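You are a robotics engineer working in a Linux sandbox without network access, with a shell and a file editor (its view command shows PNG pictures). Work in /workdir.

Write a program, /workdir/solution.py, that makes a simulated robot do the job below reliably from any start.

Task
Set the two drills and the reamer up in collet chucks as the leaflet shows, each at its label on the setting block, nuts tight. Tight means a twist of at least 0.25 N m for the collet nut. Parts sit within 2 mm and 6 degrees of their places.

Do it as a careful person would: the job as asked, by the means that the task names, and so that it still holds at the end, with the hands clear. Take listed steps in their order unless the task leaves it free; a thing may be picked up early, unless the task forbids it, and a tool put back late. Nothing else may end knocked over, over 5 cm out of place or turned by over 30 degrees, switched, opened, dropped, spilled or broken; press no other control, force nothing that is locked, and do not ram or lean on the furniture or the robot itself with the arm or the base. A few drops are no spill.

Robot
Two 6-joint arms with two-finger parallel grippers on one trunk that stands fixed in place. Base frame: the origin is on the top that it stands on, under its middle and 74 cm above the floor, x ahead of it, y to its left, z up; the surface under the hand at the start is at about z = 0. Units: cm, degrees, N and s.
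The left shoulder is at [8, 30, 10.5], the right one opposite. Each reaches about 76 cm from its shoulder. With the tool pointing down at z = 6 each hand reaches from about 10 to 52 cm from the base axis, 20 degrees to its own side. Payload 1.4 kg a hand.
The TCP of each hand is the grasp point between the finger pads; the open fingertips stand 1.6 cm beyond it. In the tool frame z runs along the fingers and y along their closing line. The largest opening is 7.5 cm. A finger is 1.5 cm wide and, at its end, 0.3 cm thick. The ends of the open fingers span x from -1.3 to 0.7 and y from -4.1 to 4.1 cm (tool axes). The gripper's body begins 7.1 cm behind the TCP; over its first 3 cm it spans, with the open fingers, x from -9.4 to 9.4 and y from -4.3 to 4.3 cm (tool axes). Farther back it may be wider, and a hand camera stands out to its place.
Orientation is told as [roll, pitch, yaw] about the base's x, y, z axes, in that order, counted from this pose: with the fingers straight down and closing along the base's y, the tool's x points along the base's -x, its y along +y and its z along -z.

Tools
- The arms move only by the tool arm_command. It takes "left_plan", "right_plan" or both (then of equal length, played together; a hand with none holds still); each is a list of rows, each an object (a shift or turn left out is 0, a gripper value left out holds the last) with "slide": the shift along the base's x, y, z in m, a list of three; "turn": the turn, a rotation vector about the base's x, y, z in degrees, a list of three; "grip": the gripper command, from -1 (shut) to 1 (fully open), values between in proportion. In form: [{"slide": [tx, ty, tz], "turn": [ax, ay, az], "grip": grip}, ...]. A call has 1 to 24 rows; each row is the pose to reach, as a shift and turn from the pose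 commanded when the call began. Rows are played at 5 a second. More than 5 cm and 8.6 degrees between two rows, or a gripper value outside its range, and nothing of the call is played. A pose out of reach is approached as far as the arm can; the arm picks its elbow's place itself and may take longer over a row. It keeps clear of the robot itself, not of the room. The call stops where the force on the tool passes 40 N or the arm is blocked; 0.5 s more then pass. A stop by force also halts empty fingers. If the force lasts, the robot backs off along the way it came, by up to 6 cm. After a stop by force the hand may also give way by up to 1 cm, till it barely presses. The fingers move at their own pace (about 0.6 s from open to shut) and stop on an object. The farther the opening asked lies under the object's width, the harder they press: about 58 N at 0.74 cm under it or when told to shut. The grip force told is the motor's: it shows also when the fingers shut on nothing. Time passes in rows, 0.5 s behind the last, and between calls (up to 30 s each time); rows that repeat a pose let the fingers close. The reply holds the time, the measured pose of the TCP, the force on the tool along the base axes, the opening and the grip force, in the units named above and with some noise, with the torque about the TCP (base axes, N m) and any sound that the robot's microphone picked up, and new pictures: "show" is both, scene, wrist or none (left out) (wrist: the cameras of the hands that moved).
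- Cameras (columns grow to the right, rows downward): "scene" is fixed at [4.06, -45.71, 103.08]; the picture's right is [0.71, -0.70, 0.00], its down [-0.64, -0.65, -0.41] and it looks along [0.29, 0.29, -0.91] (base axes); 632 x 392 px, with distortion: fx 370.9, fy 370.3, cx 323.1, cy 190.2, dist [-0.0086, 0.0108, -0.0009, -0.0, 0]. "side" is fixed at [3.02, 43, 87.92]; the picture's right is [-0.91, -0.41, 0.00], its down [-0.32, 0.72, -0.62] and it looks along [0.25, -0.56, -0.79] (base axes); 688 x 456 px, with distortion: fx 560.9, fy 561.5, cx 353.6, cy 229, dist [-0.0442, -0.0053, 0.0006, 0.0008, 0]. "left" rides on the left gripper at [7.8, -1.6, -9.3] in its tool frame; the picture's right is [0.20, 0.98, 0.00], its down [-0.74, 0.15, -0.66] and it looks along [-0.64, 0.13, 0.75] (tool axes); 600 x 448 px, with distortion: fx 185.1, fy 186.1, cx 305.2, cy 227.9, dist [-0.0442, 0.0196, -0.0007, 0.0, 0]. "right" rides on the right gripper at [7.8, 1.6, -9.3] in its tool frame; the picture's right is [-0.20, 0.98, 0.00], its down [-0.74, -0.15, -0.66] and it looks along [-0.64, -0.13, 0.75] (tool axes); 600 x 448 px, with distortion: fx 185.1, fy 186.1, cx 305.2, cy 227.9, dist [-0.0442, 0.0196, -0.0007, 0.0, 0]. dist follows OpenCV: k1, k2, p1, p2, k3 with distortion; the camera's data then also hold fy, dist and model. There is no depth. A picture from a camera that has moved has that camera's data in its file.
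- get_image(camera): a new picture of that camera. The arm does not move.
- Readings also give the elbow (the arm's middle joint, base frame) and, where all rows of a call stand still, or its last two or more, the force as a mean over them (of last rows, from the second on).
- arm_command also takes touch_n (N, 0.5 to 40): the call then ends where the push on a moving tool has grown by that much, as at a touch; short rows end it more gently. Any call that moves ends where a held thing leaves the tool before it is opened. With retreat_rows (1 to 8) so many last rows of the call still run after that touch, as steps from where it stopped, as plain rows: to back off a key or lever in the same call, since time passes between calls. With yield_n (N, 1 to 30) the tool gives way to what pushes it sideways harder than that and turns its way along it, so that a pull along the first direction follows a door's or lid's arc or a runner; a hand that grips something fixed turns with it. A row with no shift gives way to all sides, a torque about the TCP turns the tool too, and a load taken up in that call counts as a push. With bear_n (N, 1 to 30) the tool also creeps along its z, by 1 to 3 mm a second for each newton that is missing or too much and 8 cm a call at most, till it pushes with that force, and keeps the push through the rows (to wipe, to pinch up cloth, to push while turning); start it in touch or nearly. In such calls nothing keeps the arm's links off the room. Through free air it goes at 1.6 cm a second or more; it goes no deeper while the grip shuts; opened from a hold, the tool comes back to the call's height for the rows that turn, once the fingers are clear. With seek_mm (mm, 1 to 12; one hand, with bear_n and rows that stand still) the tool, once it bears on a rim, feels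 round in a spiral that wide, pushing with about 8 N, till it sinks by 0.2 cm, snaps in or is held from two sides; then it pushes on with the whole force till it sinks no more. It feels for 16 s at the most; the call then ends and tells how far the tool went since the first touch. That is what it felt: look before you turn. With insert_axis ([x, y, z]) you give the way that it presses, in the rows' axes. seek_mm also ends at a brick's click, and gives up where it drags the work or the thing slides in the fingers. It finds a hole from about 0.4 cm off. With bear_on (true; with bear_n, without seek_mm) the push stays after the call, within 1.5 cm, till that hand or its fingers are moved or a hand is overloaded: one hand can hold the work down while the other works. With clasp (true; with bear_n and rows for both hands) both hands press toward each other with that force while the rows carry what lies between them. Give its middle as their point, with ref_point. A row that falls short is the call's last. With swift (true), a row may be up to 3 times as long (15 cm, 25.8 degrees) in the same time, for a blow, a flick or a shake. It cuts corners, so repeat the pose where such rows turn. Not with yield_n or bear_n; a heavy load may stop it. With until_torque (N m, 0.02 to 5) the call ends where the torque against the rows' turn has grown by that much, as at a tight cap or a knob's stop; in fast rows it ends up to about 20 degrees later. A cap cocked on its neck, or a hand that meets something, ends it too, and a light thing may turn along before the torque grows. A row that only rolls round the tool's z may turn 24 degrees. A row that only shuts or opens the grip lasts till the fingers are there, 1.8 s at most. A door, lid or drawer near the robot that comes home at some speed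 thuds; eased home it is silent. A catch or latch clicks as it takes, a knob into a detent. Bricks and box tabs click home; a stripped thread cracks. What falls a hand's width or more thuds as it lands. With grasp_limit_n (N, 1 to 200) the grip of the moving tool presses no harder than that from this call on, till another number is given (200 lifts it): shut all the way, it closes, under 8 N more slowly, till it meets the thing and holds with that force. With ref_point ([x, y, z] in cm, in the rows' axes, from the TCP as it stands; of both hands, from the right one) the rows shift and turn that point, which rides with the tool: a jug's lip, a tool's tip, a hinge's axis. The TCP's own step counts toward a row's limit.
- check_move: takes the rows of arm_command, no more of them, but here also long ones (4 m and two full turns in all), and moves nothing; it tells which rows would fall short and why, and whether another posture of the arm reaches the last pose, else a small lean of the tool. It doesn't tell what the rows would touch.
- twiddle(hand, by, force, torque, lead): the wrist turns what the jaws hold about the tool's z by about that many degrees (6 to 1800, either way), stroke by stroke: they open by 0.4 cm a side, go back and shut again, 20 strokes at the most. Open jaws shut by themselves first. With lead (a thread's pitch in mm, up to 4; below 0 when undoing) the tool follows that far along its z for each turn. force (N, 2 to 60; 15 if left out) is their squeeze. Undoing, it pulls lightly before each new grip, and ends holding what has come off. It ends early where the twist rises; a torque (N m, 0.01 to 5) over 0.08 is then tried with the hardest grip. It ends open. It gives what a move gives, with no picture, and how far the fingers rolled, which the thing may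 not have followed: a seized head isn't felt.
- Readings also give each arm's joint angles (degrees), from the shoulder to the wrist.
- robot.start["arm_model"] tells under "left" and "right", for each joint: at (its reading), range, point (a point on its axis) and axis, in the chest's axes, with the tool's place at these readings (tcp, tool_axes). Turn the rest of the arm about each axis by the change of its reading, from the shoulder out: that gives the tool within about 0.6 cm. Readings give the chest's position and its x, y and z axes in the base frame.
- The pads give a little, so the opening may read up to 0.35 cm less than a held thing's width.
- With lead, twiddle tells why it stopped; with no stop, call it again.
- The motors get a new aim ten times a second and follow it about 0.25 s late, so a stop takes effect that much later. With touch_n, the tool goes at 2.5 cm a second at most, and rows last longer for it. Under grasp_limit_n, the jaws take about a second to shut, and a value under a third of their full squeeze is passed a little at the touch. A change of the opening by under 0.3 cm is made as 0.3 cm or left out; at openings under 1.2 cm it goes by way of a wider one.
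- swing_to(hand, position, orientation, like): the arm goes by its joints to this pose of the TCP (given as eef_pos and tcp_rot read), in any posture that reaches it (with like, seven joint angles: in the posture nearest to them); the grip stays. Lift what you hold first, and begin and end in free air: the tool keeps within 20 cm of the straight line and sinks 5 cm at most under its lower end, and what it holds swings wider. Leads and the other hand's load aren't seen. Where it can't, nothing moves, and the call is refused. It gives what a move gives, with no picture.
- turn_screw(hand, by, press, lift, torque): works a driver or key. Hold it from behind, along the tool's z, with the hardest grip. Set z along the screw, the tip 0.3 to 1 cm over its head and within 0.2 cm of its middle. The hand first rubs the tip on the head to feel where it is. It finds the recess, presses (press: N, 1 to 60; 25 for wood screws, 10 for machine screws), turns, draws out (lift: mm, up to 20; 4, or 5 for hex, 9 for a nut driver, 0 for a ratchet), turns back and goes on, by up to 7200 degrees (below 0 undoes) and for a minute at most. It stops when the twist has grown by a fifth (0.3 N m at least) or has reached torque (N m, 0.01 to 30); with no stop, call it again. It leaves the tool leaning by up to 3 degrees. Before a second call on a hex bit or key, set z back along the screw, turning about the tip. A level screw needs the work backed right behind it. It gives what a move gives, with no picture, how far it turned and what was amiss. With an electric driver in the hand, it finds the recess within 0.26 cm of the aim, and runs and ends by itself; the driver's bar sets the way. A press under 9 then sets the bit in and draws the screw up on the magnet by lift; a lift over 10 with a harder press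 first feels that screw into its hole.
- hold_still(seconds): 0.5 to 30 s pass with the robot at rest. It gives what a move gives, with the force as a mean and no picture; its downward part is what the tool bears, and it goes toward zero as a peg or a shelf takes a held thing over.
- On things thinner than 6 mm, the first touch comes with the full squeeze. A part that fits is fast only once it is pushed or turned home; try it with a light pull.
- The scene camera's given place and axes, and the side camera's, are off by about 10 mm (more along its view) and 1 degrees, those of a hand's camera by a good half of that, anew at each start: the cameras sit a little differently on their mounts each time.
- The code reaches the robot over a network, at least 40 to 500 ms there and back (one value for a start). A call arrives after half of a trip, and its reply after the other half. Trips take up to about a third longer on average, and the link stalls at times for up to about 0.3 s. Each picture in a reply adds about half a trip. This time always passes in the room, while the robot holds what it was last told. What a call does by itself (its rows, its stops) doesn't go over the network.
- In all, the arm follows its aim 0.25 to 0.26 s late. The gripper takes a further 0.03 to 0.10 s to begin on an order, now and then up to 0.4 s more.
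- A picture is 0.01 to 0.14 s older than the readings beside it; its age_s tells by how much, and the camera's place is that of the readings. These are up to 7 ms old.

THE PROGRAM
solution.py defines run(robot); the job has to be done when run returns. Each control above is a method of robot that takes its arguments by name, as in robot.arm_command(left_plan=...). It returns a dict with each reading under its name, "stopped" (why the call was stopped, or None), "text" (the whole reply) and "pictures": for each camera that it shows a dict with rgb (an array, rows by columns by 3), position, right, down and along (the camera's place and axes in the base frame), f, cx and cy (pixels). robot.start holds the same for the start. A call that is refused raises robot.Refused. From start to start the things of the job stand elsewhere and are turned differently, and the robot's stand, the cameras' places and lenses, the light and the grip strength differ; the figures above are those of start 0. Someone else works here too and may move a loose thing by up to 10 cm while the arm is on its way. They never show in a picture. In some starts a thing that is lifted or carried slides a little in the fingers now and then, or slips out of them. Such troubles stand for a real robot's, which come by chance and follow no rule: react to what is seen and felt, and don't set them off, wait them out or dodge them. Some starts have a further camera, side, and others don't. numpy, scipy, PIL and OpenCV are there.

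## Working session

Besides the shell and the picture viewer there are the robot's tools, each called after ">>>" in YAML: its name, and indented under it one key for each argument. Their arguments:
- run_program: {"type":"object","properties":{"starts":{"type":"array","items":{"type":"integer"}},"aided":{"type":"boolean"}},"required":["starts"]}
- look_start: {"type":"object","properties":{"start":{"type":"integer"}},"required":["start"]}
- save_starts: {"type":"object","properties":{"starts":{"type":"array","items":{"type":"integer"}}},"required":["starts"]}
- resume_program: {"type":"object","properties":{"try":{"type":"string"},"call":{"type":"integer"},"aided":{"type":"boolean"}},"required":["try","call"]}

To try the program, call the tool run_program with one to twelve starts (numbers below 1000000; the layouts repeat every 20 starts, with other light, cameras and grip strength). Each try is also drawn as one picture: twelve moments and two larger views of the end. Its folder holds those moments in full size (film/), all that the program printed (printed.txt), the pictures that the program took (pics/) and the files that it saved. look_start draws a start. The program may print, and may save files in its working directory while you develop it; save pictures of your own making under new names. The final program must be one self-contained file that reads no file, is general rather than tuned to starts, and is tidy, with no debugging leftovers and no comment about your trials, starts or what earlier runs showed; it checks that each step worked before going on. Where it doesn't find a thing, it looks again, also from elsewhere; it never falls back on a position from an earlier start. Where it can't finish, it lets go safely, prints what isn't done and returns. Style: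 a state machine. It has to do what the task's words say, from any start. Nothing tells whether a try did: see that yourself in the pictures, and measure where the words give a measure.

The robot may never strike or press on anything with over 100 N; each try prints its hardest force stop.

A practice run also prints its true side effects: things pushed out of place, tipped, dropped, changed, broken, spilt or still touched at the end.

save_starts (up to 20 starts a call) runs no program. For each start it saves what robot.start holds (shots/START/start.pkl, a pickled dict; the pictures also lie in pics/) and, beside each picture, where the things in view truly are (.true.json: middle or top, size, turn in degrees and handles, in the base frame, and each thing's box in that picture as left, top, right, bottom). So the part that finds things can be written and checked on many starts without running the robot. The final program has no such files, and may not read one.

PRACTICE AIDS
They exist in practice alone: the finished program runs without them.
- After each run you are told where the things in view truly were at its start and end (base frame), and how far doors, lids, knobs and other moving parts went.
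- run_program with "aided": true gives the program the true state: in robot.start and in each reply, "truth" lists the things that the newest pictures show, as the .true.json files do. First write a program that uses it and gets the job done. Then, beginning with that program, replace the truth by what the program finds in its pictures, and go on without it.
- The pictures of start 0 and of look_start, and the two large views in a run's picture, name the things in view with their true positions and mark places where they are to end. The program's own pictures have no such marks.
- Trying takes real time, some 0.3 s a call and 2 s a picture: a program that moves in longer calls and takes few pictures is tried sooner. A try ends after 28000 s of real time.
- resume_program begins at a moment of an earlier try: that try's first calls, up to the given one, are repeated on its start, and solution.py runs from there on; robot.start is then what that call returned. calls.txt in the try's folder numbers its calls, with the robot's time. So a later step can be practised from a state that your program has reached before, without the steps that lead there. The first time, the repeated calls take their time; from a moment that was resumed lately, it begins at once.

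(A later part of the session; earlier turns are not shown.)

>>> run_program:
  starts: [0,2,5,13,17,1]
  aided: true

```text
start 0: the program ran to its end; ended at 1501 s after 473 calls; force stops 0; side effects: tl chuck1 is still touched; picture: runs/017_start0/film.png
truly, at the start (base frame, cm): collet chuck middle [46.1, 18.6, 5.1], turned -111.0 degrees; large collet middle [19.3, -49.2, 1.8], turned 59.0 degrees; spot drill middle [43.9, -54.8, 5.7], turned -80.0 degrees; collet chuck middle [52.5, 0.5, 2.4], turned 78.0 degrees; small collet middle [19.4, -56.2, 1.8], turned 115.0 degrees; twist drill middle [41.8, -42.6, 5.7], turned -80.0 degrees; collet chuck middle [37.5, -6.8, 2.4], turned 38.0 degrees; medium collet middle [13.9, -41.8, 1.8], turned -141.0 degrees; reamer middle [42.9, -48.7, 5.7], turned -80.0 degrees; collet nut middle [12.4, 9.1, 1.3], turned 178.0 degrees; collet nut middle [26.6, 11.8, 1.3], turned -85.0 degrees; collet nut middle [14.7, -4.7, 1.3], turned 28.0 degrees; chuck stand middle [43.3, 11.4, 2.3], turned -111.0 degrees; drill stand middle [39.9, -49.2, 1.7], turned -80.0 degrees; safety goggles middle [64.0, 35.0, 3.7], turned -70.0 degrees; notebook middle [61.0, -68.0, 0.7], turned -102.0 degrees
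truly, at the end (base frame, cm): collet chuck middle [31.0, -26.5, 5.3], turned -90.0 degrees; large collet middle [19.3, -49.2, 1.8], turned 59.0 degrees; spot drill middle [43.9, -54.8, 5.7], turned -80.0 degrees; collet chuck middle [17.1, -17.5, 2.4], turned 1.0 degrees; small collet middle [19.4, -56.2, 1.8], turned 115.0 degrees; twist drill middle [41.8, -42.6, 5.7], turned -80.0 degrees; collet chuck middle [37.5, -6.8, 2.4], turned 38.0 degrees; medium collet middle [13.9, -41.8, 1.8], turned -141.0 degrees; reamer middle [42.9, -48.7, 5.7], turned -80.0 degrees; collet nut middle [12.4, 9.1, 1.3], turned 178.0 degrees; collet nut middle [26.6, 11.8, 1.3], turned -85.0 degrees; collet nut middle [14.7, -4.7, 1.3], turned 28.0 degrees; chuck stand middle [43.1, 11.5, 2.3], turned -110.0 degrees; drill stand middle [39.9, -49.2, 1.7], turned -80.0 degrees
grasp: the chuck has slipped out of the fingers

start 2: the program ran to its end; ended at 258 s after 53 calls; force stops 0; side effects: none; picture: runs/017_start2/film.png
truly, at the start (base frame, cm): collet chuck middle [32.3, 14.4, 4.5], turned -1.0 degrees; large collet middle [55.5, -52.0, 1.8], turned 28.0 degrees; spot drill middle [71.7, -26.0, 5.7], turned -32.0 degrees; collet chuck middle [24.5, 4.5, 5.1], turned -39.0 degrees; small collet middle [58.0, -39.8, 1.8], turned -7.0 degrees; twist drill middle [61.2, -19.5, 5.7], turned -32.0 degrees; collet chuck middle [37.1, 7.5, 4.5], turned -135.0 degrees; medium collet middle [51.7, -46.5, 1.8], turned -126.0 degrees; reamer middle [66.4, -22.7, 5.7], turned -32.0 degrees; collet nut middle [9.8, 14.1, 1.3], turned 23.0 degrees; collet nut middle [17.3, -14.4, 1.3], turned -158.0 degrees; collet nut middle [20.6, -4.9, 1.3],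 turned -159.0 degrees; safety goggles middle [27.6, 41.7, 3.7], turned -25.0 degrees; drill stand middle [64.9, -25.3, 1.7], turned -32.0 degrees; chuck stand middle [24.5, 4.5, 2.3], turned -39.0 degrees; leaflet middle [65.1, 3.9, 13.3], turned -46.0 degrees
truly, at the end (base frame, cm): collet chuck middle [32.3, 14.4, 4.5], turned -1.0 degrees; large collet middle [55.5, -52.0, 1.8], turned 28.0 degrees; spot drill middle [71.7, -26.0, 5.7], turned -32.0 degrees; collet chuck middle [24.5, 4.5, 5.1], turned -39.0 degrees; small collet middle [58.0, -39.8, 1.8], turned -7.0 degrees; twist drill middle [61.2, -19.5, 5.7], turned -32.0 degrees; collet chuck middle [37.1, 7.5, 4.5], turned -135.0 degrees; medium collet middle [51.7, -46.5, 1.8], turned -126.0 degrees; reamer middle [66.4, -22.7, 5.7], turned -32.0 degrees; collet nut middle [9.8, 14.1, 1.3], turned 23.0 degrees; collet nut middle [17.3, -14.4, 1.3], turned -158.0 degrees; collet nut middle [20.6, -4.9, 1.3], turned -159.0 degrees; safety goggles middle [27.6, 41.7, 3.7], turned -25.0 degrees; chuck stand middle [24.5, 4.5, 2.3], turned -39.0 degrees
inspect: the left arm was stopped on its way: stopped in row 15 (left hand): the arm was blocked (forearm on something outside); the commanded pose is now the measured one
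inspect: the left arm was stopped on its way: stopped in row 3 (left hand): the arm was blocked (forearm on something outside); the commanded pose is now the measured one
inspect: the left arm was stopped on its way: stopped in row 6 (left hand): the arm was blocked; the commanded pose is now the measured one
inspect: the left arm was stopped on its way: stopped in row 4 (left hand): the arm was blocked; the commanded pose is now the measured one
inspect: the left arm was stopped on its way: stopped in row 3 (left hand): the arm was blocked (forearm on something outside); the commanded pose is now the measured one
inspect: row 1 steps farther than a row can; nothing moved
inspect: row 1 steps farther than a row can; nothing moved
inspect: row 1 steps farther than a row can; nothing moved
inspect: row 1 steps farther than a row can; nothing moved
inspect: row 1 steps farther than a row can; nothing moved
inspect: row 1 steps farther than a row can; nothing moved
Not done at the red label: no chuck is set in, no large collet is set in, no spot drill is set in, no nut is set in
Not done at the blue label: no chuck is set in, no small collet is set in, no twist drill is set in, no nut is set in
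Not done at the yellow label: no chuck is set in, no medium collet is set in, no reamer is set in, no nut is set in

start 5: the program ran to its end; ended at 1501 s after 354 calls; force stops 0; side effects: none; picture: runs/017_start5/film.png
truly, at the start (base frame, cm): collet chuck middle [51.2, 11.3, 4.5], turned 167.0 degrees; large collet middle [30.0, -46.4, 2.2], turned -108.0 degrees; spot drill middle [33.9, -54.2, 5.7], turned -108.0 degrees; collet chuck middle [21.6, 4.9, 2.1], turned 85.0 degrees; small collet middle [13.0, -56.4, 1.8], turned 90.0 degrees; twist drill middle [37.6, -42.4, 5.7], turned -108.0 degrees; collet chuck middle [41.1, -16.7, 4.5], turned 34.0 degrees; medium collet middle [16.4, -33.0, 1.8], turned -31.0 degrees; reamer middle [35.7, -48.3, 5.7], turned -108.0 degrees; collet nut middle [17.0, 20.4, 1.3], turned 30.0 degrees; collet nut middle [15.8, 9.3, 1.3], turned 161.0 degrees; collet nut middle [15.2, -0.6, 1.3], turned 55.0 degrees; drill stand middle [32.9, -47.4, 1.7], turned -108.0 degrees; safety goggles middle [59.0, 30.0, 3.7], turned -70.0 degrees; chuck stand middle [33.8, 9.5, 2.3], turned -94.0 degrees; leaflet middle [58.6, -30.3, 13.3], turned -83.0 degrees
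truly, at the end (base frame, cm): collet chuck middle [26.0, -31.5, 5.3], turned 90.0 degrees; large collet middle [26.0, -14.5, 9.2], turned -81.0 degrees; spot drill middle [34.1, -54.1, 5.7], turned -107.0 degrees; collet chuck middle [26.0, -14.5, 5.3], turned -90.0 degrees; small collet middle [19.8, -53.3, 1.1], turned 114.0 degrees; twist drill middle [37.7, -42.2, 5.7], turned -107.0 degrees; collet chuck middle [26.0, -23.0, 5.3], turned -89.0 degrees; medium collet middle [26.0, -31.5, 9.2], turned 28.0 degrees; reamer middle [35.9, -48.2, 5.7], turned -115.0 degrees; collet nut middle [17.0, 20.4, 1.3], turned 30.0 degrees; collet nut middle [15.8, 9.3, 1.3], turned 161.0 degrees; collet nut middle [15.2, -0.6, 1.3], turned 55.0 degrees; safety goggles middle [59.0, 30.0, 3.7], turned -70.0 degrees; drill stand middle [33.0, -47.3, 1.7], turned -107.0 degrees
carry: the chuck has slipped out of the fingers
grasp: the hand does not get to the chuck
grasp: the hand does not get to the chuck
insert: the right arm cannot reach along its way
carry: the chuck cannot be set down as it is held
carry: row 1 steps farther than a row can; nothing moved
carry: the small collet has slipped out of the fingers
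grasp: the hand does not get to the large collet
choose: no small collet is within reach
approach: the small collet is not where it was
approach: the small collet is not where it was
approach: the small collet is not where it was

start 13: the program ran to its end; ended at 458 s after 113 calls; force stops 0; side effects: tl chuck1 is still touched; picture: runs/017_start13/film.png
truly, at the start (base frame, cm): collet chuck middle [53.8, 11.2, 2.1], turned 90.0 degrees; large collet middle [35.7, -44.9, 2.2], turned -112.0 degrees; spot drill middle [38.9, -53.0, 5.7], turned -112.0 degrees; collet chuck middle [35.6, 5.6, 5.0], turned -96.0 degrees; small collet middle [24.6, -50.4, 1.8], turned 42.0 degrees; twist drill middle [43.6, -41.5, 5.7], turned -112.0 degrees; collet chuck middle [39.5, -3.7, 5.1], turned -96.0 degrees; medium collet middle [19.4, -47.4, 1.8], turned -124.0 degrees; reamer middle [41.2, -47.2, 5.7], turned -112.0 degrees; collet nut middle [20.2, 24.1, 1.3], turned -101.0 degrees; collet nut middle [27.0, 22.1, 1.3], turned 32.0 degrees; collet nut middle [21.9, 10.4, 1.3], turned -166.0 degrees; drill stand middle [38.4, -46.1, 1.7], turned -112.0 degrees; safety goggles middle [64.0, 35.0, 3.7], turned -70.0 degrees; chuck stand middle [40.3, 4.0, 2.3], turned -96.0 degrees; notebook middle [61.0, -68.0, 0.7], turned -102.0 degrees
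truly, at the end (base frame, cm): collet chuck middle [53.8, 11.2, 2.1], turned 90.0 degrees; large collet middle [35.7, -44.9, 2.2], turned -112.0 degrees; spot drill middle [38.9, -53.0, 5.7], turned -112.0 degrees; collet chuck middle [39.8, -11.7, 3.0], turned 55.0 degrees; small collet middle [24.6, -50.4, 1.8], turned 42.0 degrees; twist drill middle [43.6, -41.5, 5.7], turned -112.0 degrees; collet chuck middle [31.0, -26.5, 5.3], turned -88.0 degrees; medium collet middle [19.4, -47.4, 1.8], turned -124.0 degrees; reamer middle [41.2, -47.2, 5.7], turned -112.0 degrees; collet nut middle [20.2, 24.1, 1.3], turned -101.0 degrees; collet nut middle [27.0, 22.1, 1.3], turned 32.0 degrees; collet nut middle [21.9, 10.4, 1.3], turned -166.0 degrees; chuck stand middle [40.3, 3.9, 2.3], turned -96.0 degrees; leaflet middle [63.2, -22.4, 13.3], turned -87.0 degrees; drill stand middle [38.4, -46.1, 1.7], turned -112.0 degrees
grasp: the right arm cannot reach along its way
approach: the chuck is not where it was
carry: row 1 steps farther than a row can; nothing moved
insert: the chuck has slipped out of the fingers
carry: the chuck cannot be set down as it is held
Traceback (most recent call last):
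  File "solution.py", line 2272, in run
    try: main(r)
         ~~~~^^^
  File "solution.py", line 2303, in main
    job.step()
    ~~~~~~~~^^
  File "solution.py", line 1879, in step
    self.state = getattr(self, self.state.name.lower())()
                 ~~~~~~~~~~~~~~~~~~~~~~~~~~~~~~~~~~~~~~^^
  File "solution.py", line 2162, in recover
    return self.recover_in_hand()
           ~~~~~~~~~~~~~~~~~~~~^^
  File "solution.py", line 2191, in recover_in_hand
    move.arm.glide(move.arm.pose.shifted(Z * np.clip(move.seat.entry + 1 - move.misfit()[1], 1, 9)), 1.0)
                                                                           ~~~~~~~~~~~^^
  File "solution.py", line 1686, in misfit
    seat, pose = self.seat.pose(self.spin), self.part.pose
                 ~~~~~~~~~~~~~~^^^^^^^^^^^
  File "solution.py", line 1382, in pose
    return Pose(pose.p + Z * lift, pose.R @ about(Z, spin))
                                            ~~~~~^^^^^^^^^
  File "solution.py", line 51, in about
    return rotation(axis * degrees * DEG)
                    ~~~~~^~~~~~~~~
TypeError: unsupported operand type(s) for *: 'float' and 'NoneType'

start 17: the program ran to its end; ended at 607 s after 216 calls; force stops 0; side effects: none; picture: runs/017_start17/film.png
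truly, at the start (base frame, cm): collet chuck middle [46.4, 17.8, 4.5], turned 122.0 degrees; large collet middle [25.4, -48.0, 1.1], turned -138.0 degrees; spot drill middle [35.0, -56.8, 5.7], turned -101.0 degrees; collet chuck middle [46.8, 9.3, 4.5], turned -90.0 degrees; small collet middle [16.0, -62.0, 1.8], turned -72.0 degrees; twist drill middle [37.5, -44.6, 5.7], turned -101.0 degrees; collet chuck middle [41.1, -4.9, 4.5], turned 176.0 degrees; medium collet middle [22.0, -37.7, 1.8], turned 63.0 degrees; reamer middle [36.2, -50.7, 5.7], turned -101.0 degrees; collet nut middle [22.9, 23.4, 1.3], turned -62.0 degrees; collet nut middle [13.9, 3.8, 1.3], turned 63.0 degrees; collet nut middle [9.5, -6.5, 1.3], turned -79.0 degrees; drill stand middle [33.3, -50.1, 1.7], turned -101.0 degrees; safety goggles middle [59.0, 35.0, 3.7], turned -70.0 degrees; chuck stand middle [34.0, 12.0, 2.3], turned -90.0 degrees; leaflet middle [56.1, -19.0, 13.3], turned -87.0 degrees
truly, at the end (base frame, cm): collet chuck middle [26.0, -9.5, 5.3], turned 90.0 degrees; large collet middle [26.0, -9.5, 9.2], turned 0.0 degrees; spot drill middle [26.0, -9.5, 11.7], turned -75.0 degrees; collet chuck middle [26.0, -18.0, 5.3], turned -90.0 degrees; small collet middle [26.0, -17.9, 9.2], turned 33.0 degrees; twist drill middle [26.0, -17.9, 11.7], turned -71.0 degrees; collet chuck middle [26.0, -26.5, 5.3], turned 89.0 degrees; medium collet middle [26.0, -26.5, 9.2], turned 64.0 degrees; reamer middle [36.2, -50.7, 5.7], turned -101.0 degrees; collet nut middle [22.9, 23.4, 1.3], turned -62.0 degrees; collet nut middle [13.9, 3.8, 1.3], turned 63.0 degrees; collet nut middle [9.5, -6.5, 1.3], turned -79.0 degrees; drill stand middle [33.3, -50.1, 1.7], turned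 -101.0 degrees
grasp: the reamer is not where it was
grasp: the reamer is not where it was
grasp: the reamer is not where it was
grasp: the reamer is not where it was
grasp: the reamer is not where it was
approach: no free way for the right arm
approach: the reamer is not where it was
insert: the spot drill does not go in
choose: no reamer is within reach
choose: no reamer is within reach
choose: no reamer is within reach
Not done at the red label: no nut is set in
Not done at the blue label: no nut is set in
Not done at the yellow label: no reamer is set in, no nut is set in

start 1: the program ran to its end; ended at 701 s after 160 calls; force stops 0; side effects: none; picture: runs/017_start1/film.png
truly, at the start (base frame, cm): collet chuck middle [44.8, 30.8, 4.5], turned 89.0 degrees; large collet middle [26.6, -44.7, 1.8], turned 48.0 degrees; spot drill middle [46.5, -48.7, 5.7], turned -71.0 degrees; collet chuck middle [49.9, 14.1, 4.5], turned -115.0 degrees; small collet middle [18.5, -56.4, 1.8], turned -85.0 degrees; twist drill middle [42.5, -37.0, 5.7], turned -71.0 degrees; collet chuck middle [39.0, 4.2, 5.1], turned -90.0 degrees; medium collet middle [24.5, -35.9, 1.8], turned -168.0 degrees; reamer middle [44.5, -42.8, 5.7], turned -71.0 degrees; collet nut middle [20.3, 21.2, 1.3], turned -146.0 degrees; collet nut middle [26.6, 13.7, 1.3], turned -179.0 degrees; collet nut middle [22.8, 6.1, 1.3], turned -73.0 degrees; drill stand middle [41.6, -43.8, 1.7], turned -71.0 degrees; chuck stand middle [39.0, 12.0, 2.3], turned -90.0 degrees; safety goggles middle [64.0, 35.0, 3.7], turned -70.0 degrees; notebook middle [61.0, -68.0, 0.7], turned -102.0 degrees
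truly, at the end (base frame, cm): collet chuck middle [31.0, -9.5, 5.3], turned 90.0 degrees; large collet middle [30.9, -9.5, 9.2], turned 108.0 degrees; spot drill middle [30.9, -9.5, 11.7], turned -53.0 degrees; collet chuck middle [31.0, -18.0, 5.3], turned -91.0 degrees; small collet middle [31.1, -18.0, 9.2], turned 6.0 degrees; twist drill middle [31.0, -18.0, 11.7], turned -41.0 degrees; collet chuck middle [31.0, -26.5, 5.3], turned -89.0 degrees; medium collet middle [31.0, -26.5, 9.2], turned -154.0 degrees; reamer middle [44.5, -42.8, 5.7], turned -71.0 degrees; collet nut middle [20.3, 21.2, 1.3], turned -146.0 degrees; collet nut middle [26.6, 13.7, 1.3], turned -179.0 degrees; collet nut middle [22.8, 6.1, 1.3], turned -73.0 degrees; drill stand middle [41.6, -43.8, 1.7], turned -71.0 degrees
approach: no free way for the right arm
choose: no reamer is within reach
choose: no reamer is within reach
choose: no reamer is within reach
Not done at the red label: no nut is set in
Not done at the blue label: no nut is set in
Not done at the yellow label: no reamer is set in, no nut is set in
```

```bash
cd /workdir; for s in 0 2 5 13 17 1; do tail -1 runs/017_start$s/notes.txt; done; cut -c1-190 runs/017_start0/notes.txt | sed -n 1,130p
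```

```text
[473] END t=1501 cpu=437 rss=572
[53] END t=258 cpu=161 rss=501
[354] END t=1501 cpu=481 rss=552
TypeError: unsupported operand type(s) for *: 'float' and 'NoneType'
[216] END t=607 cpu=140 rss=507
[160] END t=701 cpu=200 rss=522
[0] == SURVEY t=0 cpu=3
[9] == SEARCH t=25 cpu=4
[9]     block [ 30.54 -18.17   2.8 ] yaw -89.9 tilt 0.0 
[9]     leaflet [ 64.05 -22.55  13.25] yaw -86.4 tilt 0.0 
[9]     tool stand [ 40.34 -49.28   1.69] yaw -80.0 tilt 0.1 
[9]     chuck stand [43.67 11.16  2.31] yaw 68.7 tilt 0.0 
[9]     spot drill [ 44.37 -54.88   5.55] yaw 0.0 tilt 0.0 true-est [-0.47  0.08  0.15] yaw -80.0 tilt 0
[9]     reamer [ 43.29 -48.78   5.55] yaw 0.0 tilt 0.0 true-est [-0.39  0.08  0.15] yaw -80.0 tilt 0
[9]     chuck [46.47 18.36  5.11] yaw 15.0 tilt 0.0 true-est [-0.37  0.24 -0.01] yaw -111.0 tilt 0
[9]     large collet [ 19.7  -49.4    1.75] yaw 0.0 tilt 0.0 true-est [-0.4   0.2   0.05] yaw 59.0 tilt 0
[9]     small collet [ 20.   -56.45   1.75] yaw 0.0 tilt 0.0 true-est [-0.6   0.25  0.05] yaw 115.0 tilt 0
[9]     medium collet [ 14.45 -42.05   1.75] yaw 0.0 tilt 0.0 true-est [-0.55  0.25  0.05] yaw -141.0 tilt 0
[9]     nut [27.05 11.35  1.18] yaw 0.0 tilt 0.0 true-est [-0.45  0.45  0.12] yaw -85.0 tilt 0
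[9] == INSPECT t=25 cpu=22
[10]   peer [50.  50.2  0.4] from [37.68 43.93 20.36]
[11]   peer [50.  50.2  0.4] from [48.27 31.85 15.94]
[11]   examine twist drill [50.  50.2  0.4] True twist drill [52.39 50.04  0.41] yaw 89.7 tilt 89.8 true-est [-10.59 -92.64   5.29] yaw -80.0 tilt 0
[11] == SEARCH t=50 cpu=22
[11]   forget small collet
[11]     block [ 30.71 -18.16   2.8 ] yaw -90.0 tilt 0.0 
[11]     leaflet [ 64.05 -22.55  13.25] yaw -86.4 tilt 0.0 
[11]     tool stand [ 40.43 -49.29   1.69] yaw -80.2 tilt 0.1 
[11]     chuck stand [43.91 11.14  2.31] yaw 68.6 tilt 0.1 true-est [-0.61  0.26 -0.01] yaw -111.0 tilt 0
[11]     spot drill [ 44.37 -54.88   5.55] yaw 0.0 tilt 0.0 true-est [-0.47  0.08  0.15] yaw -80.0 tilt 0
[11]     reamer [ 43.29 -48.78   5.55] yaw 0.0 tilt 0.0 true-est [-0.39  0.08  0.15] yaw -80.0 tilt 0
[11]     chuck [46.47 18.36  5.11] yaw 15.0 tilt 0.0 true-est [-0.37  0.24 -0.01] yaw -111.0 tilt 0
[11]     large collet [ 19.7  -49.4    1.75] yaw 0.0 tilt 0.0 true-est [-0.4   0.2   0.05] yaw 59.0 tilt 0
[11]     medium collet [ 14.45 -42.05   1.75] yaw 0.0 tilt 0.0 true-est [-0.55  0.25  0.05] yaw -141.0 tilt 0
[11]     nut [27.05 11.35  1.18] yaw 0.0 tilt 0.0 true-est [-0.45  0.45  0.12] yaw -85.0 tilt 0
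[11]     twist drill [52.39 50.05  0.41] yaw 89.7 tilt 89.8 true-est [-10.59 -92.65   5.29] yaw -80.0 tilt 0
[11]     small collet [ 20.15 -56.3    1.75] yaw 0.0 tilt 0.0 true-est [-0.75  0.1   0.05] yaw 115.0 tilt 0
[11] == INSPECT t=50 cpu=32
[13]   peer [13.1   8.5   1.18] from [10.09 16.2  24.09]
[16]   peer [13.1   8.5   1.18] from [ 8.84 -4.16 20.89]
[16]   examine nut [13.1   8.5   1.18] True nut [12.97  8.81  1.18] yaw 0.0 tilt 0.0 true-est [-0.57  0.29  0.12] yaw 178.0 tilt 0
[16] == SEARCH t=79 cpu=33
[16]     block [ 30.73 -18.23   2.81] yaw -90.0 tilt 0.0 
[16]     leaflet [ 64.05 -22.55  13.25] yaw -86.4 tilt 0.0 
[16]     tool stand [ 40.46 -49.37   1.68] yaw -80.2 tilt 0.1 
[16]     chuck stand [43.95 11.09  2.31] yaw 68.6 tilt 0.1 true-est [-0.65  0.31 -0.01] yaw -111.0 tilt 0
[16]     spot drill [ 44.37 -54.88   5.55] yaw 0.0 tilt 0.0 true-est [-0.47  0.08  0.15] yaw -80.0 tilt 0
[16]     reamer [ 43.29 -48.78   5.55] yaw 0.0 tilt 0.0 true-est [-0.39  0.08  0.15] yaw -80.0 tilt 0
[16]     chuck [46.47 18.36  5.11] yaw 15.0 tilt 0.0 true-est [-0.37  0.24 -0.01] yaw -111.0 tilt 0
[16]     large collet [ 19.7  -49.4    1.75] yaw 0.0 tilt 0.0 true-est [-0.4   0.2   0.05] yaw 59.0 tilt 0
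[16]     medium collet [ 14.45 -42.05   1.75] yaw 0.0 tilt 0.0 true-est [-0.55  0.25  0.05] yaw -141.0 tilt 0
[16]     nut [27.05 11.35  1.18] yaw 0.0 tilt 0.0 true-est [-0.45  0.45  0.12] yaw -85.0 tilt 0
[16]     twist drill [52.4  49.99  0.41] yaw 89.7 tilt 89.9 true-est [-10.6  -92.59   5.29] yaw -80.0 tilt 0
[16]     small collet [ 20.15 -56.3    1.75] yaw 0.0 tilt 0.0 true-est [-0.75  0.1   0.05] yaw 115.0 tilt 0
[16]     nut [12.96  8.8   1.18] yaw 0.0 tilt 0.0 true-est [-0.56  0.3   0.12] yaw 178.0 tilt 0
[16]     nut [15.2  -4.85  1.18] yaw 0.0 tilt 0.0 true-est [-0.5   0.15  0.12] yaw 28.0 tilt 0
[16] == INSPECT t=79 cpu=41
[20]   peer [52.41  0.04  2.3 ] from [37.27 10.65 17.68]
[24]   peer [52.41  0.04  2.3 ] from [ 37.73 -10.02  17.85]
[24]   examine chuck [52.41  0.04  2.3 ] True chuck [53.27  0.23  2.39] yaw 75.0 tilt 90.6 true-est [-0.77  0.27  0.01] yaw 78.0 tilt 90
[24] == SEARCH t=116 cpu=46
[24]     block [ 30.76 -18.25   2.81] yaw -90.0 tilt 0.0 
[24]     leaflet [ 64.05 -22.55  13.25] yaw -86.4 tilt 0.0 true-est [0.05 0.15 0.05] yaw -88.0 tilt 0
[24]     tool stand [ 40.47 -49.38   1.68] yaw -80.2 tilt 0.1 
[24]     chuck stand [43.99 11.08  2.31] yaw 68.6 tilt 0.1 true-est [-0.69  0.32 -0.01] yaw -111.0 tilt 0
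[24]     spot drill [ 44.37 -54.88   5.55] yaw 0.0 tilt 0.0 true-est [-0.47  0.08  0.15] yaw -80.0 tilt 0
[24]     reamer [ 43.29 -48.78   5.55] yaw 0.0 tilt 0.0 true-est [-0.39  0.08  0.15] yaw -80.0 tilt 0
[24]     chuck [46.47 18.36  5.11] yaw 15.0 tilt 0.0 true-est [-0.37  0.24 -0.01] yaw -111.0 tilt 0
[24]     large collet [ 19.7  -49.4    1.75] yaw 0.0 tilt 0.0 true-est [-0.4   0.2   0.05] yaw 59.0 tilt 0
[24]     medium collet [ 14.45 -42.05   1.75] yaw 0.0 tilt 0.0 true-est [-0.55  0.25  0.05] yaw -141.0 tilt 0
[24]     nut [27.05 11.35  1.18] yaw 0.0 tilt 0.0 true-est [-0.45  0.45  0.12] yaw -85.0 tilt 0
[24]     twist drill [52.43 49.95  0.4 ] yaw 89.6 tilt 89.9 true-est [-10.63 -92.55   5.3 ] yaw -80.0 tilt 0
[24]     small collet [ 20.15 -56.3    1.75] yaw 0.0 tilt 0.0 true-est [-0.75  0.1   0.05] yaw 115.0 tilt 0
[24]     nut [13.    8.77  1.18] yaw 0.0 tilt 0.0 true-est [-0.6   0.33  0.12] yaw 178.0 tilt 0
[24]     nut [15.2  -4.85  1.18] yaw 0.0 tilt 0.0 true-est [-0.5   0.15  0.12] yaw 28.0 tilt 0
[24]     chuck [53.27  0.23  2.38] yaw 75.0 tilt 90.6 true-est [-0.77  0.27  0.02] yaw 78.0 tilt 90
[24] == INSPECT t=116 cpu=53
[25]   peer [38.11 -6.99  2.39] from [ 26.94 -13.88  21.97]
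[28]   peer [38.11 -6.99  2.39] from [29.96  4.14 22.3 ]
[28]   examine chuck [38.11 -6.99  2.39] True chuck [38.15 -7.04  2.36] yaw 38.0 tilt 69.2 true-est [-0.65  0.24  0.04] yaw 38.0 tilt 70
[28] == SEARCH t=141 cpu=58
[28]   forget small collet
[30]   peer [10. 44.  0.] from [10.35 35.73 25.8 ]
[30] == SEARCH t=160 cpu=66
[32]   peer [  8. -16.   0.] from [ 8.94 -1.35 22.88]
[32] == SEARCH t=176 cpu=73
[32]     block [ 30.79 -18.26   2.81] yaw -90.0 tilt 0.0 
[32]     leaflet [ 64.05 -22.55  13.25] yaw -86.4 tilt 0.0 
[32]     tool stand [ 40.49 -49.39   1.68] yaw -80.2 tilt 0.1 
[32]     chuck stand [44.02 11.1   2.31] yaw 68.6 tilt 0.1 true-est [-0.72  0.3  -0.01] yaw -111.0 tilt 0
[32]     spot drill [ 44.37 -54.88   5.55] yaw 0.0 tilt 0.0 true-est [-0.47  0.08  0.15] yaw -80.0 tilt 0
[32]     reamer [ 43.29 -48.78   5.55] yaw 0.0 tilt 0.0 true-est [-0.39  0.08  0.15] yaw -80.0 tilt 0
[32]     chuck [46.47 18.36  5.11] yaw 15.0 tilt 0.0 true-est [-0.37  0.24 -0.01] yaw -111.0 tilt 0
[32]     large collet [ 19.7  -49.4    1.75] yaw 0.0 tilt 0.0 true-est [-0.4   0.2   0.05] yaw 59.0 tilt 0
[32]     medium collet [ 14.45 -42.05   1.75] yaw 0.0 tilt 0.0 true-est [-0.55  0.25  0.05] yaw -141.0 tilt 0
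[32]     nut [27.05 11.35  1.18] yaw 0.0 tilt 0.0 true-est [-0.45  0.45  0.12] yaw -85.0 tilt 0
[32]     twist drill [52.46 49.95  0.39] yaw 89.5 tilt 89.6 true-est [-10.66 -92.55   5.31] yaw -80.0 tilt 0
[32]     nut [13.01  8.77  1.18] yaw 0.0 tilt 0.0 true-est [-0.61  0.33  0.12] yaw 178.0 tilt 0
[32]     nut [15.2  -4.85  1.18] yaw 0.0 tilt 0.0 true-est [-0.5   0.15  0.12] yaw 28.0 tilt 0
[32]     chuck [53.29  0.23  2.37] yaw 75.1 tilt 90.6 true-est [-0.79  0.27  0.03] yaw 78.0 tilt 90
[32]     chuck [38.14 -7.04  2.36] yaw 38.1 tilt 69.2 true-est [-0.64  0.24  0.04] yaw 38.0 tilt 70
[32]     small collet [68.3  39.85  1.75] yaw 0.0 tilt 0.0 true-est [-48.9  -96.05   0.05] yaw 115.0 tilt 0
[32] == CHOOSE t=176 cpu=81
[32]    plan right chuck [46.47 18.36  5.11] yaw 15.0 tilt 0.0 true-est [-0.37  0.24 -0.01] yaw -111.0 tilt 0 -> 2 pitch 53 tilt 53
[32] == APPROACH t=176 cpu=82
[36]   track chuck [46.94 18.42  5.16] yaw 67.7 tilt 0.5 true-est [-0.84  0.18 -0.06] yaw -111.0 tilt 0 sup 0.62 len 289 off 1.1
[36]   resemblance chuck 0.5
[36] == CHOOSE t=201 cpu=82
[36]    plan left chuck [46.94 18.42  5.16] yaw 67.7 tilt 0.5 true-est [-0.84  0.18 -0.06] yaw -111.0 tilt 0 -> 2 pitch 53 tilt 53
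[36] == APPROACH t=201 cpu=83
[39]   track chuck [46.86 18.22  5.19] yaw 68.0 tilt 0.7 true-est [-0.76  0.38 -0.09] yaw -111.0 tilt 0 sup 0.65 len 291 off 0.9
[39]   resemblance chuck 0.56
[39] == GRASP t=216 cpu=84
[40]   track chuck [46.9  18.27  5.23] yaw 67.9 tilt 0.7 true-est [-0.8   0.33 -0.13] yaw -111.0 tilt 0 sup 0.62 len 333 off 2.6
[40]   resemblance chuck 0.44
[41]   play p [46.74 18.39  8.54] w 5.28 F [-0.31  0.05  0.33] T [ 0.02 -0.01 -0.02]
[42]   grip p [46.75 18.4   8.47] w 3.15 F [-0.6  -0.21  0.11] T [-0.12 -0.05  0.01]
[43]   track chuck [46.61 18.45  9.81] yaw 68.6 tilt 1.0 true-est [-1.01  0.55 -0.21] yaw -111.0 tilt 2 sup 0.63 len 227 off 1.8
[43]   load [47.67  4.51  0.98] F [ 0.65  0.26 -5.25] w 3.15
[43] == CARRY t=224 cpu=84
[45]   track chuck [ 31.32 -26.74  10.25] yaw 91.0 tilt 0.7 true-est [-0.82  0.44 -0.05] yaw -90.0 tilt 1 sup 0.64 len 238 off 1.3
[45]   load [0.35 4.94 0.66] F [-1.3  3.5 -5.5] w 3.15
[45] == INSERT t=230 cpu=84
[46]   track chuck [ 31.63 -26.77  10.13] yaw 89.8 tilt 0.4 true-est [-0.83  0.37 -0.03] yaw -91.0 tilt 1 sup 0.62 len 238 off 0.8
[46]   load [0.03 4.82 0.37] F [ 0.98 -3.59 -3.9 ] w 3.15
[47]   track chuck [ 31.72 -26.82   9.92] yaw 89.9 tilt 0.2 true-est [-0.82  0.42 -0.02] yaw -90.0 tilt 1 sup 0.64 len 238 off 0.7
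[47]   load [0.11 4.61 0.23] F [-0.88  2.93 -5.11] w 3.15
[48]   track chuck [ 31.69 -26.74   9.69] yaw 89.7 tilt 0.0 true-est [-0.89  0.44  0.01] yaw -90.0 tilt 1 sup 0.59 len 238 off 0.3
[48]   load [0.07 4.39 0.04] F [-0.53  2.01 -5.45] w 3.15
[49]   play p [ 31.52 -26.7    8.67] w 3.15 F [ 0.9 -1.  -3.2] T [0.   0.01 0.02]
[49]   load [0.35 0.11 1.02] F [ 0.9 -1.  -3.2] w 3.15
[49] == RELEASE t=238 cpu=85
[50]   grip p [ 31.85 -27.13   9.24] w 5.24 F [ 0.26 -0.5  -0.61] T [ 0.06 -0.03 -0.02]
[51]   track chuck [ 31.76 -26.76   5.37] yaw 90.7 tilt 0.9 true-est [-0.76  0.26 -0.07] yaw -90.0 tilt 0 sup 0.68 len 227 off 0.9
[51] == CHOOSE t=242 cpu=85
[51]    plan left chuck [53.31  0.22  2.35] yaw 75.2 tilt 90.5 true-est [-0.81  0.28  0.05] yaw 78.0 tilt 90 -> None pitch 118 tilt 40
```

```bash
cd /workdir && cut -c1-170 runs/017_start0/notes.txt | sed -n 131,205p; echo ...; grep -c APPROACH runs/017_start0/notes.txt;  grep plan runs/017_start0/notes.txt | cut -c1-170 | tail -8
```

```text
[51] == APPROACH t=242 cpu=108
[52]   track chuck [53.24 -0.06  2.57] yaw 76.2 tilt 90.2 true-est [-0.74  0.56 -0.17] yaw 78.0 tilt 90 sup 0.72 len 166 off 3.7
[52]   resemblance chuck 0.5
[52] == GRASP t=269 cpu=109
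[53]   track chuck [53.24 -0.06  2.57] yaw 77.1 tilt 89.9 true-est [-0.74  0.56 -0.17] yaw 78.0 tilt 90 sup 0.78 len 182 off 0.7
[53]   resemblance chuck 0.49
[54]   play p [53.07  0.65  3.75] w 6.65 F [-1.65  0.93  0.13] T [-0.02  0.01 -0.02]
[55]   grip p [53.38  0.54  4.11] w 4.22 F [-0.96  1.52  2.49] T [ 0.02 -0.04 -0.01]
[56]   track chuck [52.44  0.37  3.4 ] yaw 68.2 tilt 94.0 true-est [-0.54  0.63 -0.3 ] yaw 72.0 tilt 93 sup 0.64 len 166 off 3.7
[56]   load [33.56  1.62 76.81] F [-0.17  0.32 -5.22] w 4.22
[56] == CARRY t=277 cpu=109
[57] == INSERT t=282 cpu=109
[58]    stopped: stopped in row 7 (left hand): the force on the tool changed by as much as was asked; the c
[58]   play p [ 18.25 -17.43   4.43] w 4.18 F [ 0.3  0.4 -1.8] T [-0.01  0.01  0.02]
[58] == RELEASE t=284 cpu=109
[59]   grip p [ 18.27 -17.44   4.43] w 6.69 F [ 0.32 -1.4  -0.22] T [-0.02  0.    0.01]
[60]   track chuck [ 18.75 -17.88   2.39] yaw -5.3 tilt 90.8 true-est [-0.65  0.58  0.01] yaw 0.0 tilt 90 sup 0.68 len 184 off 2.1
[60]   resemblance chuck 0.56
[60] == CHOOSE t=287 cpu=110
[60]    plan right chuck [ 18.75 -17.88   2.39] yaw -5.3 tilt 90.8 true-est [-0.65  0.58  0.01] yaw 0.0 tilt 90 -> None pitch -90 tilt 1
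[60] == APPROACH t=287 cpu=111
[64]   track chuck [ 18.81 -17.55   2.27] yaw -1.6 tilt 90.5 true-est [-0.71  0.25  0.13] yaw 0.0 tilt 90 sup 0.59 len 367 off 1.4
[64]   resemblance chuck 0.42
[64] == GRASP t=304 cpu=111
[65]   track chuck [ 18.91 -17.59   2.29] yaw -1.7 tilt 90.5 true-est [-0.81  0.29  0.11] yaw 0.0 tilt 90 sup 0.57 len 417 off 1.7
[65]   resemblance chuck 0.39
[66]   play p [ 18.85 -15.32   2.62] w 3.8 F [0.11 0.23 0.45] T [-0.02 -0.01 -0.04]
[67]   grip p [ 18.83 -15.32   2.62] w 1.94 F [0.17 0.68 1.05] T [0.02 0.04 0.02]
[68]   track chuck [ 19.14 -17.18   4.56] yaw -7.3 tilt 91.8 true-est [-0.74  0.28  0.04] yaw -4.0 tilt 91 sup 0.55 len 466 off 1.3
[68]   load [1.38 2.6  1.85] F [ 0.33  0.07 -5.08] w 1.94
[68] == CARRY t=311 cpu=112
[69] == INSERT t=312 cpu=112
[70]    stopped: stopped in row 7 (right hand): the force on the tool changed by as much as was asked; the 
[70]   play p [ 17.79 -15.68   2.67] w 1.94 F [-0.1  0.4  0.2] T [ 0.04 -0.03  0.  ]
[70] == RELEASE t=315 cpu=112
[71]   grip p [ 17.73 -15.71   2.66] w 3.84 F [0.34 0.97 0.05] T [-0.01 -0.01 -0.01]
[72]   track chuck [ 17.82 -17.93   2.28] yaw -3.4 tilt 90.8 true-est [-0.82  0.23  0.12] yaw 0.0 tilt 90 sup 0.57 len 399 off 0.6
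[72]   resemblance chuck 0.41
[72] == CHOOSE t=318 cpu=113
[72]    plan right chuck [ 17.82 -17.93   2.28] yaw -3.4 tilt 90.8 true-est [-0.82  0.23  0.12] yaw 0.0 tilt 90 -> None pitch -90 tilt 1
[72] == APPROACH t=318 cpu=114
[73]   track chuck [ 17.81 -17.95   2.27] yaw -3.2 tilt 90.7 true-est [-0.81  0.25  0.13] yaw 0.0 tilt 90 sup 0.60 len 365 off 1.2
[73]   resemblance chuck 0.42
[73] == GRASP t=321 cpu=114
[74]   track chuck [ 17.81 -17.94   2.27] yaw -3.2 tilt 90.7 true-est [-0.81  0.24  0.13] yaw 0.0 tilt 90 sup 0.57 len 415 off 1.6
[74]   resemblance chuck 0.41
[75]   play p [ 17.88 -15.6    2.61] w 3.84 F [ 0.12 -0.1   0.18] T [ 0.    0.01 -0.03]
[76]   grip p [ 17.82 -15.63   2.62] w 1.94 F [0.26 0.56 0.58] T [-0.07  0.08 -0.04]
[77]   track chuck [ 18.09 -17.43   4.47] yaw -10.3 tilt 92.3 true-est [-0.79  0.33  0.13] yaw -6.0 tilt 91 sup 0.58 len 455 off 1.4
[77]   load [0.57 2.56 2.34] F [ 0.11  0.28 -5.27] w 1.94
[77] == CARRY t=328 cpu=115
[78] == INSERT t=330 cpu=115
[79]    stopped: stopped in row 7 (right hand): the force on the tool changed by as much as was asked; the 
[79]   play p [ 17.83 -15.57   2.61] w 1.94 F [-0.6  1.2  0. ] T [ 0.04 -0.03 -0.01]
[79] == RELEASE t=332 cpu=115
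[80]   grip p [ 17.83 -15.66   2.58] w 3.84 F [-0.32  0.43  0.01] T [-0.01  0.02  0.02]
[81]   track chuck [ 17.85 -17.94   2.31] yaw -3.1 tilt 91.0 true-est [-0.75  0.24  0.09] yaw 0.0 tilt 90 sup 0.58 len 403 off 0.6
[81]   resemblance chuck 0.42
[81] == CHOOSE t=335 cpu=116
[81]    plan right chuck [ 17.85 -17.94   2.31] yaw -3.1 tilt 91.0 true-est [-0.75  0.24  0.09] yaw 0.0 tilt 90 -> None pitch -90 tilt 1
[81] == APPROACH t=335 cpu=117
[82]   track chuck [ 17.85 -17.94   2.3 ] yaw -2.9 tilt 90.9 true-est [-0.75  0.24  0.1 ] yaw 0.0 tilt 90 sup 0.57 len 369 off 1.9
[82]   resemblance chuck 0.42
[82] == GRASP t=338 cpu=117
[83]   track chuck [ 17.85 -17.93   2.3 ] yaw -3.0 tilt 90.9 true-est [-0.75  0.23  0.1 ] yaw 0.0 tilt 90 sup 0.53 len 414 off 2.3
[83]   resemblance chuck 0.37
[84]   play p [ 17.8  -15.59   2.65] w 3.84 F [ 0.25 -0.04  0.72] T [ 0.01  0.01 -0.01]
[85]   grip p [ 17.77 -15.6    2.66] w 1.94 F [-0.15  0.05  0.66] T [-0.02  0.04 -0.01]
[86]   track chuck [ 18.03 -17.46   4.46] yaw -9.3 tilt 92.3 true-est [-0.73  0.26  0.04] yaw -4.0 tilt 91 sup 0.56 len 460 off 1.5
[86]   load [0.54 2.54 2.37] F [-0.14  0.33 -4.97] w 1.94
[86] == CARRY t=345 cpu=118
[87] == INSERT t=347 cpu=118
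[88]    stopped: stopped in row 7 (right hand): the force on the tool changed by as much as was asked; the 
[88]   play p [ 17.94 -15.59   2.65] w 1.94 F [-0.7  0.3  0. ] T [ 0.03 -0.06  0.  ]
[88] == RELEASE t=349 cpu=118
...
38
[307]    plan right chuck [ 17.87 -18.     2.33] yaw -2.0 tilt 90.5 true-est [-0.87  0.4   0.07] yaw 0.0 tilt 90 -> None pitch -90 tilt 0
[316]    plan right chuck [ 17.99 -17.84   2.31] yaw -2.5 tilt 90.7 true-est [-0.89  0.44  0.09] yaw 0.0 tilt 90 -> None pitch -90 tilt 1
[325]    plan right chuck [ 17.93 -17.97   2.3 ] yaw -2.4 tilt 90.4 true-est [-0.83  0.47  0.1 ] yaw 0.0 tilt 90 -> None pitch -90 tilt 0
[334]    plan right chuck [ 17.95 -18.09   2.32] yaw -4.1 tilt 91.0 true-est [-0.85  0.39  0.08] yaw 0.0 tilt 90 -> None pitch -90 tilt 1
[343]    plan right chuck [ 17.92 -17.89   2.34] yaw -1.7 tilt 90.5 true-est [-0.82  0.49  0.06] yaw 0.0 tilt 90 -> None pitch -90 tilt 0
[445]    plan right chuck [ 18.36 -16.35   2.26] yaw -3.2 tilt 91.2 true-est [-0.96  0.35  0.14] yaw 1.0 tilt 90 -> None pitch -90 tilt 1
[457]    plan right chuck [ 17.88 -17.95   2.33] yaw -1.5 tilt 90.5 true-est [-0.88  0.35  0.07] yaw 0.0 tilt 90 -> None pitch -90 tilt 0
[466]    plan right chuck [ 17.96 -17.91   2.35] yaw -2.9 tilt 90.8 true-est [-0.86  0.31  0.05] yaw 0.0 tilt 90 -> None pitch -90 tilt 1
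```

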